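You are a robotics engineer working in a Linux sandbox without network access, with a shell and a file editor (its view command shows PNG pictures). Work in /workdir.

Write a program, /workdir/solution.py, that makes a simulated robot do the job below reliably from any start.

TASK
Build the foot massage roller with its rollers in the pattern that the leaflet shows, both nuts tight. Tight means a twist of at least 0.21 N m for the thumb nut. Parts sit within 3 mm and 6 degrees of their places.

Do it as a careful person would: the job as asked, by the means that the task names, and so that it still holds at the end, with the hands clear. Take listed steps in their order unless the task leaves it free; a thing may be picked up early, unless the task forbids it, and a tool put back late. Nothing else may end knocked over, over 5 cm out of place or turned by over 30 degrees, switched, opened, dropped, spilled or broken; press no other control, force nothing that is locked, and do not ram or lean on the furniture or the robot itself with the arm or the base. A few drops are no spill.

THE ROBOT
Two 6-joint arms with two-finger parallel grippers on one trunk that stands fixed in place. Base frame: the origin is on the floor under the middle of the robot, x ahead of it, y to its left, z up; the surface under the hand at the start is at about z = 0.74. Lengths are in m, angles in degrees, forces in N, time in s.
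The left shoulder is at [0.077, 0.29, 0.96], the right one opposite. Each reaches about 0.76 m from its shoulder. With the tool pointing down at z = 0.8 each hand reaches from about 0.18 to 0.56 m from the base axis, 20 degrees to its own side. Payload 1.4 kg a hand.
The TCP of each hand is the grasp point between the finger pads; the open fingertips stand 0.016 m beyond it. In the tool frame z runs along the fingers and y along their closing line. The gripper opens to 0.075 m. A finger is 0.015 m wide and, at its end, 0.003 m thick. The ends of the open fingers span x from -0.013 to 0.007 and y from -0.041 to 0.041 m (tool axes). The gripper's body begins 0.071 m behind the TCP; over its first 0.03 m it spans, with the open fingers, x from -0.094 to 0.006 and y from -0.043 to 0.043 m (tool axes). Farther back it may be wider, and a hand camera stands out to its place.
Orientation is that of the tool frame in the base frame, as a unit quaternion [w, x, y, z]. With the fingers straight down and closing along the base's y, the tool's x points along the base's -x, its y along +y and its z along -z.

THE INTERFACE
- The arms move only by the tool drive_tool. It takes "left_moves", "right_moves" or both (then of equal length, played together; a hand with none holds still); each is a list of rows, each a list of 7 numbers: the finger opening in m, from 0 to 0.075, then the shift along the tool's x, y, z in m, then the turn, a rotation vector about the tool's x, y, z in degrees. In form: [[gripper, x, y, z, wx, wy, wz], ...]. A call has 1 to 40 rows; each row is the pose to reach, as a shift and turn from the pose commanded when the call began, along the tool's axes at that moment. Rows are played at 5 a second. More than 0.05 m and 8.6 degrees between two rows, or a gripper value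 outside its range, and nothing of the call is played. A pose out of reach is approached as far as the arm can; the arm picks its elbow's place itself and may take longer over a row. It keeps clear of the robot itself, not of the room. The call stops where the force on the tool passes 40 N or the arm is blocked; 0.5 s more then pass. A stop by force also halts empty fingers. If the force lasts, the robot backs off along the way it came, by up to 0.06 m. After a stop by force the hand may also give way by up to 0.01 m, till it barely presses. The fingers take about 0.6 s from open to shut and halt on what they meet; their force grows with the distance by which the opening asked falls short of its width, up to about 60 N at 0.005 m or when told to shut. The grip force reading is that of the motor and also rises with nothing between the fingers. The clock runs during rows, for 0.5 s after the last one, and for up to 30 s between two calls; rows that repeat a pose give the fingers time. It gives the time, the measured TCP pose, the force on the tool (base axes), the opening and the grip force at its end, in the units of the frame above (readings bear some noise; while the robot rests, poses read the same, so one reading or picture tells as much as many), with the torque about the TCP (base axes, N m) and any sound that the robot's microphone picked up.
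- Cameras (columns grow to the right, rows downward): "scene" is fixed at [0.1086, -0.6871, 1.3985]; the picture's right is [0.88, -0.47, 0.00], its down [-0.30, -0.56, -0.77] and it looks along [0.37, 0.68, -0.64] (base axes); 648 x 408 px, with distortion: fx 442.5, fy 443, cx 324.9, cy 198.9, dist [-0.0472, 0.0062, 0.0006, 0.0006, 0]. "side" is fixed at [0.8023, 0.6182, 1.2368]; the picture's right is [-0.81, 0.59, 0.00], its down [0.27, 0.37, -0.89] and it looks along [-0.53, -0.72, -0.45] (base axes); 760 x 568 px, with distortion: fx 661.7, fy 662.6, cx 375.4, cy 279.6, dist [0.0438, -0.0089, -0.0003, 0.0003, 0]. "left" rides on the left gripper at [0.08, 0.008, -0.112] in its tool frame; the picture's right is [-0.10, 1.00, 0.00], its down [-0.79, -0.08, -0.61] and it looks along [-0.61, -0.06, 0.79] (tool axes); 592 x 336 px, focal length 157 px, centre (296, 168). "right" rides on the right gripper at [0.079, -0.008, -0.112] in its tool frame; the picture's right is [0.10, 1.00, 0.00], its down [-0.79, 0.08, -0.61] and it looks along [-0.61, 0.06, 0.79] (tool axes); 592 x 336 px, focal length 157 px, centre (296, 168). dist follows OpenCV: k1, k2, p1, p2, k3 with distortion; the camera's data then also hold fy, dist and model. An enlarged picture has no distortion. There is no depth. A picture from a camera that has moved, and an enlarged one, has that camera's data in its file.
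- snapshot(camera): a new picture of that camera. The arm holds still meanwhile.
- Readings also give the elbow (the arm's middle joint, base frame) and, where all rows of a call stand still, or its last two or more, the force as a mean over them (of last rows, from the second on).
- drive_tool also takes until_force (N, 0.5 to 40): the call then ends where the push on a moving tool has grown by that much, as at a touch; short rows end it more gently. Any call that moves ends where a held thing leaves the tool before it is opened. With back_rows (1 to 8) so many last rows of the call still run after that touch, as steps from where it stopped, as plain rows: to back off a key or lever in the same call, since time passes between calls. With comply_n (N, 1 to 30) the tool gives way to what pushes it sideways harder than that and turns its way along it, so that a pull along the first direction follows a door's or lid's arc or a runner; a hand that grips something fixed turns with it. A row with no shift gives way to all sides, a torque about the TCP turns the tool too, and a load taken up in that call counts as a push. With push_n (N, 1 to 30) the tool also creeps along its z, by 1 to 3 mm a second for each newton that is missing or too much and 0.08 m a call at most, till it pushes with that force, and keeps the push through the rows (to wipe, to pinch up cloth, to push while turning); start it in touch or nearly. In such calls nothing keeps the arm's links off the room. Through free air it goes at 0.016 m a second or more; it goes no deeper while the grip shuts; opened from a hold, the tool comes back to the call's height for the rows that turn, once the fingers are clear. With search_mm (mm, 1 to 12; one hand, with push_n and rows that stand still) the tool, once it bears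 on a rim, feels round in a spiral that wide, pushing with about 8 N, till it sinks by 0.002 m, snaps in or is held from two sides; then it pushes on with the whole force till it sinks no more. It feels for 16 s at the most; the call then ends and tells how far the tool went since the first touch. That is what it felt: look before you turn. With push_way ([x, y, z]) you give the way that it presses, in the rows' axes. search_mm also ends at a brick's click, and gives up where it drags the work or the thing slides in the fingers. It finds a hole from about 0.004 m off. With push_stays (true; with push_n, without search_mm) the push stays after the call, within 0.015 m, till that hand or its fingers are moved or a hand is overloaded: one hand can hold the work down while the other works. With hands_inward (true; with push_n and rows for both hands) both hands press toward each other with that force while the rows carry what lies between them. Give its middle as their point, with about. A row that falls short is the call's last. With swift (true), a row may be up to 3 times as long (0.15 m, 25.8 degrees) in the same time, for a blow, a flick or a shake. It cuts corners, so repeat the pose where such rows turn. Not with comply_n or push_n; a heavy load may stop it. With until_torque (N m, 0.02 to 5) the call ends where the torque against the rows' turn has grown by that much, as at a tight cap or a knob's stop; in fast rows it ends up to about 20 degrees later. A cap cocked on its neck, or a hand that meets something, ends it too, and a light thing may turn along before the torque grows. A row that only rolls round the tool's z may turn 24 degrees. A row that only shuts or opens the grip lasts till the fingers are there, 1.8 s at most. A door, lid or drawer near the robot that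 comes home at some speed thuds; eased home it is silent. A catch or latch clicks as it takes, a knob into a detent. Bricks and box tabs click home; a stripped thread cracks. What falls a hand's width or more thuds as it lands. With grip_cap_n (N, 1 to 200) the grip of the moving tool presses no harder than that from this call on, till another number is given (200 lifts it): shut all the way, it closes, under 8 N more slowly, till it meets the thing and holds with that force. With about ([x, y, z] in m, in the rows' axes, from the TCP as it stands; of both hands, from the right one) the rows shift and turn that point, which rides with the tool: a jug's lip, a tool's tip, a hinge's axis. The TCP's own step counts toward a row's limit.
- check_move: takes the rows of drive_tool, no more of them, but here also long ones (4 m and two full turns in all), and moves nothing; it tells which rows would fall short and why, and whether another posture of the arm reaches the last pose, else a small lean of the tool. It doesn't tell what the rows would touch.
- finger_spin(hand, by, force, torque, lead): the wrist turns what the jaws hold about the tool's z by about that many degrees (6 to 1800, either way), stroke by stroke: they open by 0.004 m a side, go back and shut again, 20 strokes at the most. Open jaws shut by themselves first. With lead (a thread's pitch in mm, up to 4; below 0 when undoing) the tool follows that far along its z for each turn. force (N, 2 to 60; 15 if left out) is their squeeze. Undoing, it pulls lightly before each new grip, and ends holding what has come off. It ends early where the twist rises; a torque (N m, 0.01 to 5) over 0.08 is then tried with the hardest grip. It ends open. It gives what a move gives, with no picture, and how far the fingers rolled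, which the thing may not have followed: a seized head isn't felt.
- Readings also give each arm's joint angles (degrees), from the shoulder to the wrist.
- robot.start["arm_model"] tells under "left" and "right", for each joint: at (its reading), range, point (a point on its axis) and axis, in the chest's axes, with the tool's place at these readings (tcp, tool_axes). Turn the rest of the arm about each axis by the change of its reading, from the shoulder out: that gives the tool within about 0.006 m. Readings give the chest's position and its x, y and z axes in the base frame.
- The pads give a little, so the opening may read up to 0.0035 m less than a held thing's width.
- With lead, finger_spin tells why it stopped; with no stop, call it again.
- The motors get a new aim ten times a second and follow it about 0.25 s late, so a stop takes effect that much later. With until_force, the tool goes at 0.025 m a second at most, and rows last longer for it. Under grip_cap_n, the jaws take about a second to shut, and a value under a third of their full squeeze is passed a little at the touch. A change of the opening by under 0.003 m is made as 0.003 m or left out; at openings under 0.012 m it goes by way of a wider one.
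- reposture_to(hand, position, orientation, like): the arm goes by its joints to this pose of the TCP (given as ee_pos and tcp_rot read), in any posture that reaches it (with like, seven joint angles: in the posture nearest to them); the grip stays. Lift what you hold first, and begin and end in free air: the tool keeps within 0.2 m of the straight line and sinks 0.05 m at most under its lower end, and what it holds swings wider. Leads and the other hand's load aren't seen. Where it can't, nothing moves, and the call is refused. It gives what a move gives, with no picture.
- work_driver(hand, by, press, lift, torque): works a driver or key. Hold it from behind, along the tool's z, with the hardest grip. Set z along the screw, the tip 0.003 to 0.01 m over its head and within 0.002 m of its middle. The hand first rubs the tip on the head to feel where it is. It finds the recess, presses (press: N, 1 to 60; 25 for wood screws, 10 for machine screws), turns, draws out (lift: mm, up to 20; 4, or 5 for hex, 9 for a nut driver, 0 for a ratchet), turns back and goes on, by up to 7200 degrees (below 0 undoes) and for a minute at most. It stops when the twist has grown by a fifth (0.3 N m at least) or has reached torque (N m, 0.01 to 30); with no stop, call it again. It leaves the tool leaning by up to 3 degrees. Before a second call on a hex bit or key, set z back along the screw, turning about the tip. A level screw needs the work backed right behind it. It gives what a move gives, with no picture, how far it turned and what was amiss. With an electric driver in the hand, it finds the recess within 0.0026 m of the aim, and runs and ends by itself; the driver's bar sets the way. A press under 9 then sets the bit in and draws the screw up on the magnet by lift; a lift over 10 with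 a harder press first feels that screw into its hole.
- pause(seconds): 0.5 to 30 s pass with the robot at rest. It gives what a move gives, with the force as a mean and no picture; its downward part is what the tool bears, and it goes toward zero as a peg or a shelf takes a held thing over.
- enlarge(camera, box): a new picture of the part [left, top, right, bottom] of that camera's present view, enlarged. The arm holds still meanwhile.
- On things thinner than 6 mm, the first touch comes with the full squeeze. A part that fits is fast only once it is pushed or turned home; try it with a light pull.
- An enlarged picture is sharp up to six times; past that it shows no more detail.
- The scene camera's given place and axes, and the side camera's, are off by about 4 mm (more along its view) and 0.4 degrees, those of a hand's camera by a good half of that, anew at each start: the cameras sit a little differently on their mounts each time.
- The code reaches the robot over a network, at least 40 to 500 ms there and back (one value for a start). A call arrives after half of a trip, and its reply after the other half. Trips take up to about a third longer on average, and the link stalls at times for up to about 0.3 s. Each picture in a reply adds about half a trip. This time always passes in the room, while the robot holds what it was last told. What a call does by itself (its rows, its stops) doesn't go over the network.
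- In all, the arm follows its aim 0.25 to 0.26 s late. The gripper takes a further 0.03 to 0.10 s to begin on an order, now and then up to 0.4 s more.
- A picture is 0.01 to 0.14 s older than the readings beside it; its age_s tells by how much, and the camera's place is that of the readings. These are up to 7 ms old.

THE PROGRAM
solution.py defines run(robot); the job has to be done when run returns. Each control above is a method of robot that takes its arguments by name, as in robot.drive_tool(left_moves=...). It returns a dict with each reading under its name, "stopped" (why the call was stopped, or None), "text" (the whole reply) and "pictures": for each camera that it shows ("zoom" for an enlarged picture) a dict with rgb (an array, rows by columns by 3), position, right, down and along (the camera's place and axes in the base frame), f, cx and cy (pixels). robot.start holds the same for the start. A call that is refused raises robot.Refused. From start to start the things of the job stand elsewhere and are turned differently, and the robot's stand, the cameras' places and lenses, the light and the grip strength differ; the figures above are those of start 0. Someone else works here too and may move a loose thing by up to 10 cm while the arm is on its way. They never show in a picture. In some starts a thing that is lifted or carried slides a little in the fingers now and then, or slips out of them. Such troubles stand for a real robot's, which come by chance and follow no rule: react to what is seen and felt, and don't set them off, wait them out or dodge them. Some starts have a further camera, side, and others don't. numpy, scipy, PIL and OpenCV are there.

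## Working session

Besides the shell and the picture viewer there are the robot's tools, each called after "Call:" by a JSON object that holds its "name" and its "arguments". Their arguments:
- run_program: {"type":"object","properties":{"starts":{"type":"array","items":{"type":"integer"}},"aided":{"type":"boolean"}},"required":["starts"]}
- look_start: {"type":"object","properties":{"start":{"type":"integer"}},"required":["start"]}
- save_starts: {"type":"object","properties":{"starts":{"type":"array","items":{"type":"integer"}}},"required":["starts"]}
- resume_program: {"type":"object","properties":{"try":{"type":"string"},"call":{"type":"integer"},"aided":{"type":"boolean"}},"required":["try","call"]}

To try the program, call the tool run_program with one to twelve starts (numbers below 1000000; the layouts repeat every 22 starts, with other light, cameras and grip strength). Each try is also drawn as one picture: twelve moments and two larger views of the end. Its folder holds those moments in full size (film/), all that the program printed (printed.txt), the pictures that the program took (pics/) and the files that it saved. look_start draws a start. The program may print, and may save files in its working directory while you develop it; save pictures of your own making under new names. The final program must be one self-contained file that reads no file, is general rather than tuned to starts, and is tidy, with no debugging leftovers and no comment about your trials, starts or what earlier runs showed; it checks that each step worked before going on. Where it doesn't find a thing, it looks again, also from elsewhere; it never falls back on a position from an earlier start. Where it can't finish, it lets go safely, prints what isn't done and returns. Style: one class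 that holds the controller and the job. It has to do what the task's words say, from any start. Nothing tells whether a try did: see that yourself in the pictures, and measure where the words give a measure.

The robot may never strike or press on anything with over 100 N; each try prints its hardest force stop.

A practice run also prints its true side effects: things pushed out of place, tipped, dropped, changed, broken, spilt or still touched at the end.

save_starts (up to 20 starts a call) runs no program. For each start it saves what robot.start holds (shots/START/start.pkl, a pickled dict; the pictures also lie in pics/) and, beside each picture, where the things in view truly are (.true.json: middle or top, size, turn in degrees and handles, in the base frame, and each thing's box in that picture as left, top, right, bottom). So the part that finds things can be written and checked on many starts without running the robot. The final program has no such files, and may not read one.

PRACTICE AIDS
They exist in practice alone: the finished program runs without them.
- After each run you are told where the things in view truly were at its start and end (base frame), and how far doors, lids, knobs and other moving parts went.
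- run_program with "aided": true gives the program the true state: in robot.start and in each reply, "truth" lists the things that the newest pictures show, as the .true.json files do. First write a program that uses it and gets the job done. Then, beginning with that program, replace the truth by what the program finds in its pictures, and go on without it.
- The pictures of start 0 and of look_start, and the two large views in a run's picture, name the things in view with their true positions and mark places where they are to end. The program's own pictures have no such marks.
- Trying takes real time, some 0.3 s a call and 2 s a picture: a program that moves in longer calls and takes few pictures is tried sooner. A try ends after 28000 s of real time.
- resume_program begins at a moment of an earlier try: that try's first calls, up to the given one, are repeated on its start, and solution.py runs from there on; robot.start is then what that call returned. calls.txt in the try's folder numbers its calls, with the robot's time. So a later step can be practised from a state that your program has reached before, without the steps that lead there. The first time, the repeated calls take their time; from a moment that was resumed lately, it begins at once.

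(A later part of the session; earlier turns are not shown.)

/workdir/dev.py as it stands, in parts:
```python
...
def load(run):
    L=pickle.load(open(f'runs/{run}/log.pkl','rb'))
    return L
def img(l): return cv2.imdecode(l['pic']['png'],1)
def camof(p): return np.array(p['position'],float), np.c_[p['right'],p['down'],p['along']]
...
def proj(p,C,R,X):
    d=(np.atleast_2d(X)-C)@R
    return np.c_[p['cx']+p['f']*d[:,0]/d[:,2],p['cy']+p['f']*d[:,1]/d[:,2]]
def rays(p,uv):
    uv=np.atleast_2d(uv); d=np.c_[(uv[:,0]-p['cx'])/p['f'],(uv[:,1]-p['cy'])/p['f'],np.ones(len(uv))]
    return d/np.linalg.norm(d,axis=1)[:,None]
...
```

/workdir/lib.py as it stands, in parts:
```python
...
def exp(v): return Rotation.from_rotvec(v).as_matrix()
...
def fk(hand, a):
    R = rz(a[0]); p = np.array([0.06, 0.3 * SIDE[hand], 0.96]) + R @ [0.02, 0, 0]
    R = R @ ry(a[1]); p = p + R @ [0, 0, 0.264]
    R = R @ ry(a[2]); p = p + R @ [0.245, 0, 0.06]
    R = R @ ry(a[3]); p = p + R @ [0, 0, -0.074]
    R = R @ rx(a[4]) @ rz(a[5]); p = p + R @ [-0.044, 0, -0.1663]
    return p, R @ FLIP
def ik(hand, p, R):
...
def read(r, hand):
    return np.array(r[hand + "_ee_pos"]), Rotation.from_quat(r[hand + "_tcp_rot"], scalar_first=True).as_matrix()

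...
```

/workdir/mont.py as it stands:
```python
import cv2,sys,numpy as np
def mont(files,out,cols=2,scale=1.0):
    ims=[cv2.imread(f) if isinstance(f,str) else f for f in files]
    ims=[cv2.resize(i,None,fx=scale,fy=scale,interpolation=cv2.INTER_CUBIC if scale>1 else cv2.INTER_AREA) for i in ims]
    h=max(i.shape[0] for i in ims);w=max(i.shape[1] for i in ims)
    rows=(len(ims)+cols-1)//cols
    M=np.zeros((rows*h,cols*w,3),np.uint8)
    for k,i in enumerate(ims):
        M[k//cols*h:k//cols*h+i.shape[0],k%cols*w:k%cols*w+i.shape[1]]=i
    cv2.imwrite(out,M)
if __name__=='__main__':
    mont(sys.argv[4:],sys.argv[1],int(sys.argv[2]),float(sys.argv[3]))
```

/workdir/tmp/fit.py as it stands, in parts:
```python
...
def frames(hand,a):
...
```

View /workdir/tmp/m1.png

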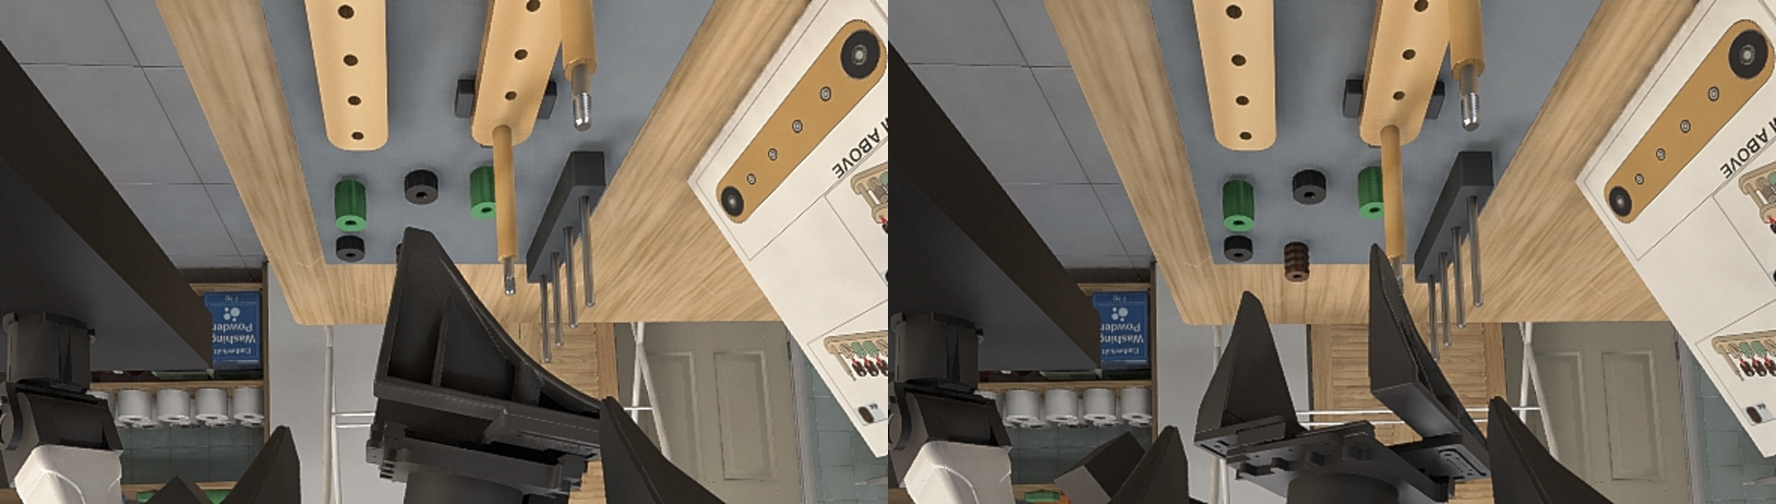

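```bash
cd /workdir; cat > tmp/a.py <<'E'
exec(open('tmp/fit.py').read().split("for run in")[0])
np.set_printoptions(precision=1)
cal={'left':(np.radians([-0.66,-0.22,-0.49,0.96,2.81,3.71]),np.radians([0,.04,.01,.29,-.12,0]),np.array([-.21,.15,-2.06])/1e3,np.radians([-.19,-.26,0]),np.array([.93,-.76,-3.79])/1e3),
'right':(np.radians([-0.37,0.37,0.49,1.25,1.23,-3.22]),np.radians([0,0,.01,.35,-.55,0]),np.array([3.12,1.09,-3.74])/1e3,np.radians([.03,-.19,-.03]),np.array([7.92,-4.32,.19])/1e3)}
def true(h,r):
    a=ik(h,*read(r,h));c=cal[h];p,R=fk(h,a+c[0]+c[1]*frames(h,a));return p+c[4],R
def cam(h,l):
    p,Q=read(l['last'],h);C0,R0=camof(l['pic']);P,R=true(h,l['last']);c=cal[h]
    return P+R@(Q.T@(C0-p)+c[2]),R@exp(c[3])@Q.T@R0
l=[l for l in load('007_start0') if 'pic' in l][0]
C,R=cam('left',l);P,Q=true('right',l['last'])
def back(l,C,R,P,Q,uv,ax,val):
    d=rays(l['pic'],np.array(uv,float))@R.T@Q;o=Q.T@(C-P);return (o+d*((val-o[ax])/d[:,ax])[:,None])*1e3
print(back(l,C,R,P,Q,np.array([(405,228),(432,233),(460,275),(490,318),(530,358),(600,398),(390,300),(375,380)])/1.5,1,.039).round(1).tolist())
l=[l for l in load('005_start0') if l['n']==312][0]
C,R=cam('right',l);P,Q=true('right',l['last']);print(l['last']['right_finger_gap'],Q.T@(C-P)*1e3)
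print(back(l,C,R,P,Q,np.array([(270,1116),(279,1116),(238,1190),(200,1232),(100,1343),(312,1119),(322,1119),(347,1195),(380,1245),(447,1343)])-[0,1008],0,.006).round(1).tolist())
E
./py tmp/a.py
cat > tmp/b.py <<'E'
from dev import *
# orthographic views on planes from calibrated pictures
out,P=pickle.load(open('tmp/ba_005_start0.pkl','rb'));V={v['n']:v for v in out};print([n for n in V if n<17])
D={l['n']:l for l in load('005_start0') if 'pic' in l}
def ortho_view(n,ref,o,u,v,w,h,s):
    a,b=np.meshgrid(np.arange(w)/s/1e3,np.arange(h)/s/1e3);X=np.array(o)+a.reshape(-1,1)*u+b.reshape(-1,1)*v
    uv=proj(D[n]['pic'],V[ref]['C'],V[ref]['R'],X).astype(np.float32).reshape(h,w,2)
    im=cv2.remap(img(D[n]),uv,None,cv2.INTER_CUBIC)
    g=im.copy()
    for k in range(0,max(w,h),s*10): g[:,k:k+1]=(0,255,255);g[k:k+1]=(0,255,255)
    return cv2.addWeighted(im,.7,g,.3,0)
# side camera: plane through near post facing the camera
d=np.array([.45,.016,0])-V[10]['C'];d[2]=0;d/=np.linalg.norm(d);u=np.array([d[1],-d[0],0])
a=ortho_view(10,10,np.array([.4501,.0158,.91])-u*.02,u,[0,0,-1],400,600,10)
d=np.array([.53,-.22,0])-V[10]['C'];d[2]=0;d/=np.linalg.norm(d);u=np.array([d[1],-d[0],0])
b=ortho_view(13,10,np.array([.53,-.22,.89])-u*.03,u,[0,0,-1],300,700,5)
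c=ortho_view(174,174,[.31,-.20,.769],[1,0,0],[0,1,0],600,750,3)
e=ortho_view(13,10,[.50,-.41,.782],[1,0,0],[0,1,0],180,750,3)
M=np.zeros((750,1500,3),np.uint8);x=0
for i in (a,b,c,e): M[:i.shape[0],x:x+i.shape[1]]=i;x+=i.shape[1]+5
cv2.imwrite('tmp/m1.png',M)
E
./py tmp/b.py
```

```text
[[7.6, 39.0, 14.9], [-4.4, 39.0, 15.5], [-19.8, 39.0, -0.6], [-36.1, 39.0, -17.0], [-56.7, 39.0, -31.0], [-91.2, 39.0, -42.4], [8.3, 39.0, -18.7], [8.4, 39.0, -54.8]]
0.008 [  81.3   -7.4 -116.8]
[[6.0, -6.3, 11.7], [6.0, -4.2, 12.1], [6.0, -11.6, -17.8], [6.0, -17.4, -31.1], [6.0, -28.8, -57.2], [6.0, 3.6, 12.0], [6.0, 6.0, 12.4], [6.0, 10.1, -16.6], [6.0, 15.3, -31.0], [6.0, 23.6, -52.9]]
[3, 10, 12]
```

View /workdir/tmp/m1.png

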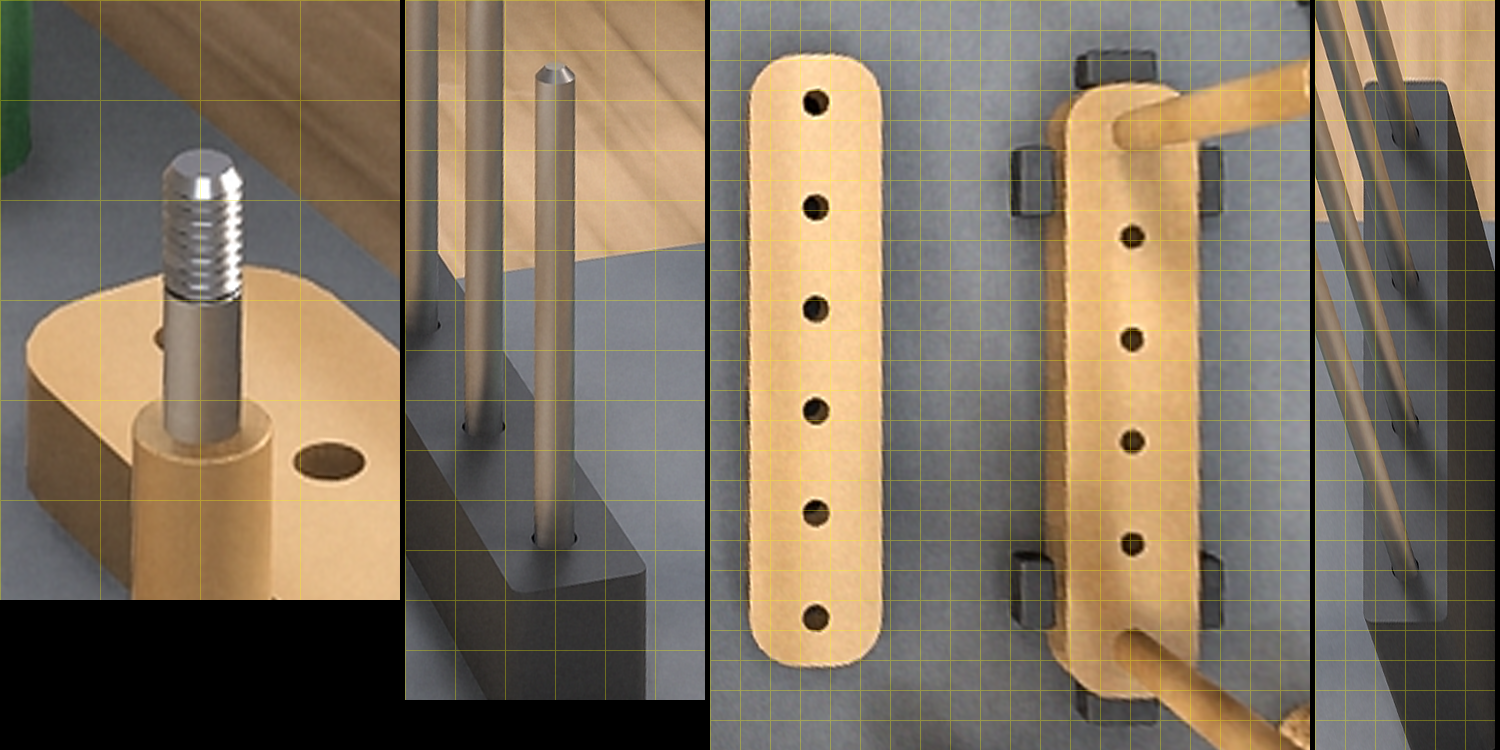

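```bash
cd /workdir; cat > tmp/b.py <<'E'
from dev import *
def gridv(im0,p,C,R,o,u,v,w,h,s,gs=10):
    a,b=np.meshgrid(np.arange(w)/s/1e3,np.arange(h)/s/1e3);X=np.array(o)+a.reshape(-1,1)*u+b.reshape(-1,1)*v
    uv=proj(p,C,R,X).astype(np.float32).reshape(h,w,2)
    im=cv2.remap(im0,uv,None,cv2.INTER_CUBIC)
    g=im.copy()
    for k in range(0,max(w,h),int(s*gs)): g[:,k:k+1]=(0,255,255);g[k:k+1]=(0,255,255)
    return cv2.addWeighted(im,.7,g,.3,0)
if __name__=='__main__':
  ims=[]
  for s,z in ((3,.752),(12,.752),(3,.919)):
    d=pickle.load(open(f'shots/{s}/start.pkl','rb'));p=d['pictures']['scene']
    K=np.array([[p['f'],0,p['cx']],[0,p['fy'],p['cy']],[0,0,1]]);im=cv2.undistort(p['rgb'][...,::-1],K,p['dist'])
    o={3:(.45,-.07),12:(.5,-.12)}[s]
    ims.append(gridv(im,p,*camof(p),[o[0]-.3,o[1]-.5,z] if z<.9 else [-.2,-.5,z],[1,0,0],[0,1,0],600,1100,1,50))
  mont(ims,'tmp/m1.png',3,.8)
  out,P=pickle.load(open('tmp/ba_005_start0.pkl','rb'));V={v['n']:v for v in out};print(P[10:])
  D={l['n']:l for l in load('005_start0') if 'pic' in l}
  ims=[]
  for n,c in ((16,P[10]),(16,P[17]),(15,P[13]),(14,[.3185,-.3485,.784])):
    d=np.array(c)-V[10]['C'];print(np.degrees(np.arctan2(-d[2],np.hypot(*d[:2]))));d[2]=0;d/=np.linalg.norm(d);u=np.array([d[1],-d[0],0])
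    ims.append(gridv(img(D[n]),D[n]['pic'],V[10]['C'],V[10]['R'],np.array([c[0],c[1],.804])-u*.02,u,[0,0,-1],400,700,10,5))
  mont(ims,'tmp/m2.png',4)
E
./py tmp/b.py
```

```text
[[ 0.478   0.2001  0.7835]
 [ 0.3328 -0.2571  0.7835]
 [ 0.522   0.054   0.7835]
 [ 0.3441  0.223   0.7835]
 [ 0.392   0.0731  0.7835]
 [ 0.3861 -0.3607  0.7836]
 [ 0.34    0.158   0.7835]
 [ 0.503   0.2469  0.7836]
 [ 0.45   -0.2365  0.7834]
 [ 0.5219  0.102   0.7835]]
40.53654318819491
43.500452926957095
36.77068102126944
22.66218854261013
```

View /workdir/tmp/m1.png

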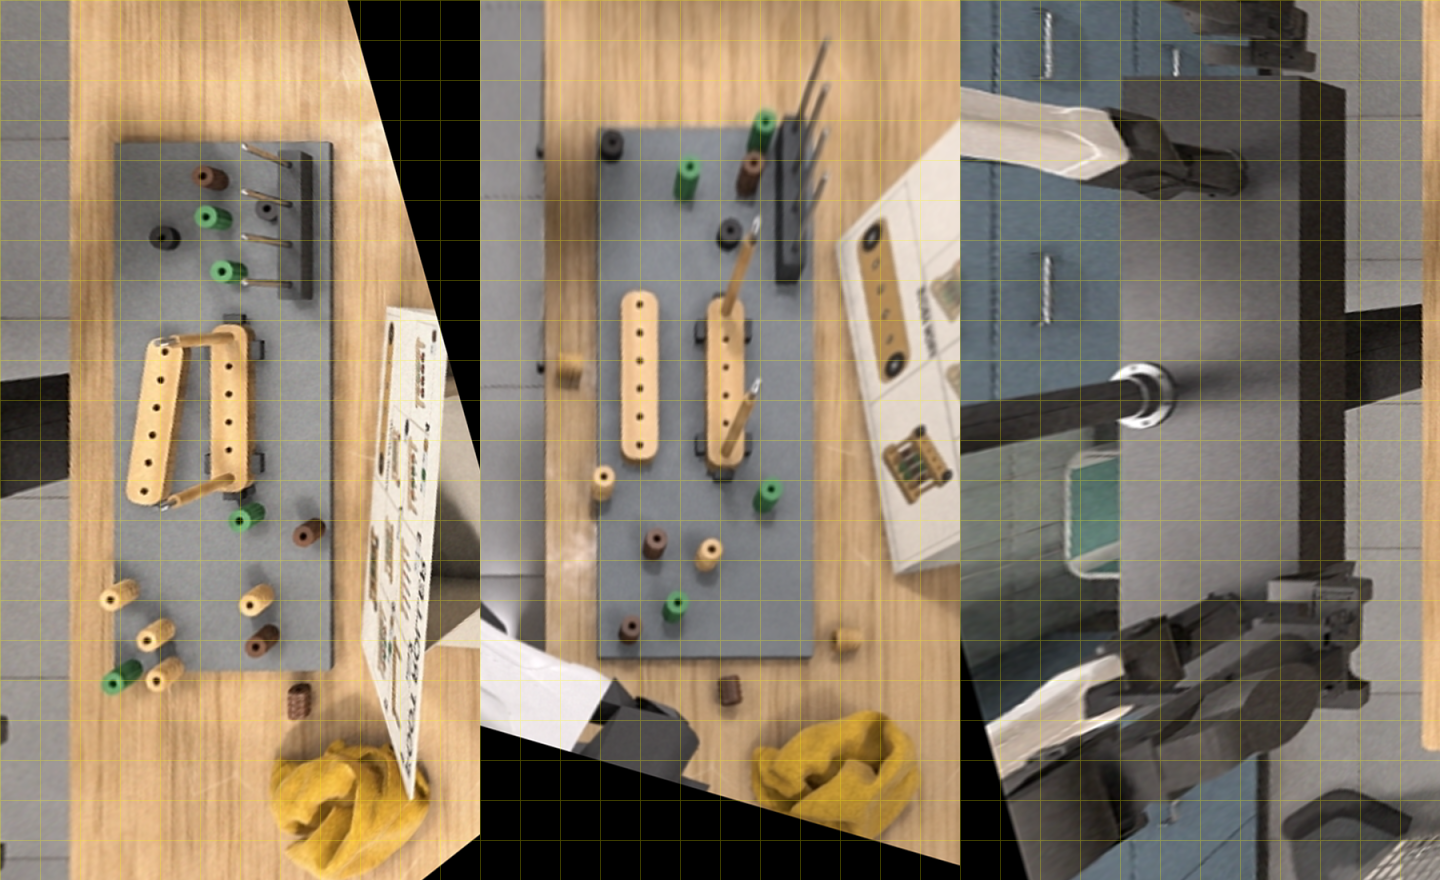

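View /workdir/tmp/m2.png

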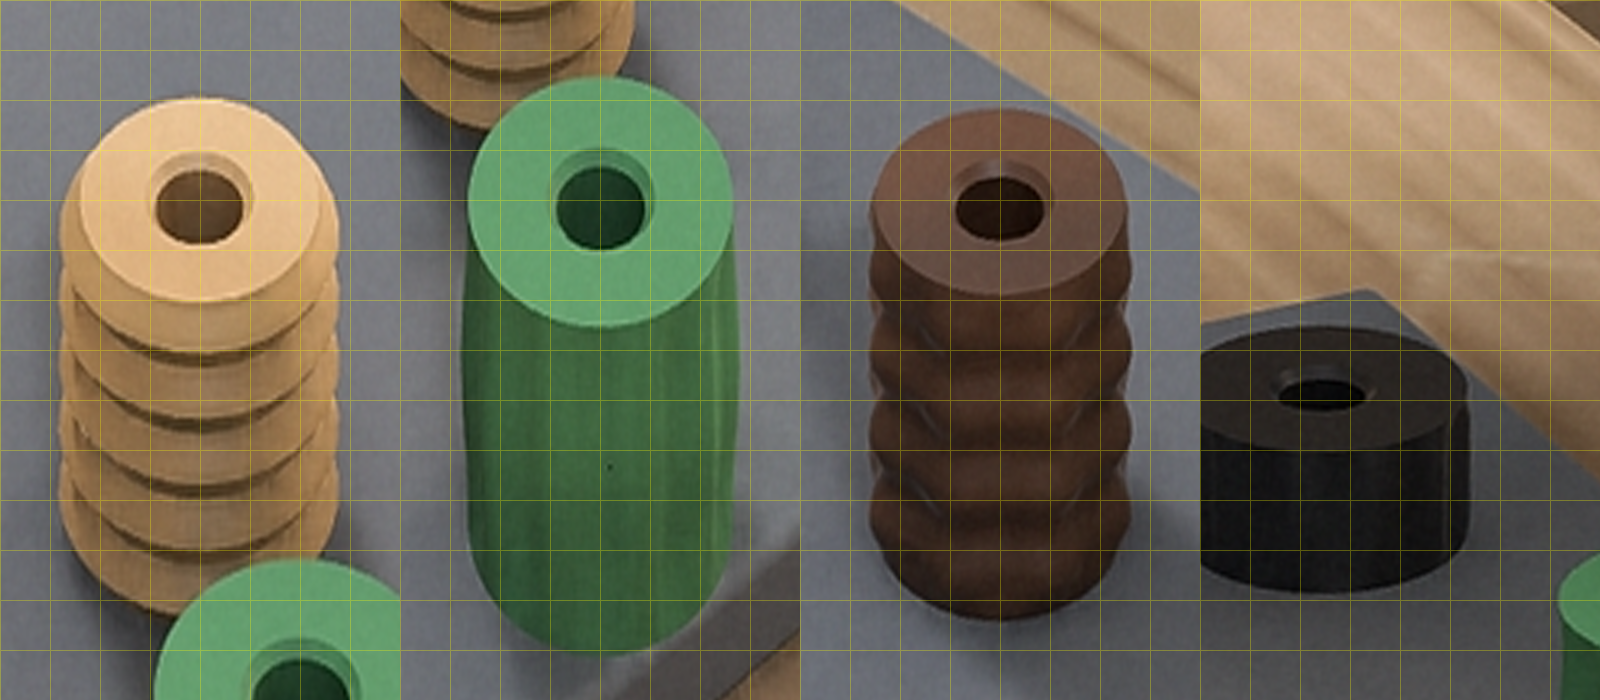

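```bash
cd /workdir; cat > tmp/c.py <<'E'
exec(open('tmp/b.py').read().split("if __name__")[0])
ims=[]
for s in (3,7,8,12,0):
    d=pickle.load(open(f'shots/{s}/start.pkl','rb'));p=d['pictures']['scene']
    K=np.array([[p['f'],0,p['cx']],[0,p['fy'],p['cy']],[0,0,1]]);im=cv2.undistort(p['rgb'][...,::-1],K,p['dist']);im=(255*(im/255)**.6).astype(np.uint8)
    ims.append(gridv(im,p,*camof(p),[-.1,-.5,.893],[1,0,0],[0,1,0],400,1000,1,50))
d=pickle.load(open(f'shots/7/start.pkl','rb'));p=d['pictures']['scene'];K=np.array([[p['f'],0,p['cx']],[0,p['fy'],p['cy']],[0,0,1]]);im=cv2.undistort(p['rgb'][...,::-1],K,p['dist']);im=(255*(im/255)**.6).astype(np.uint8)
ims.append(gridv(im,p,*camof(p),[.19,-.5,1.0],[0,0,-1],[0,1,0],400,1000,1,50))
mont(ims,'tmp/m1.png',6,.65)
E
./py tmp/c.py
```

```text
(no output)
```

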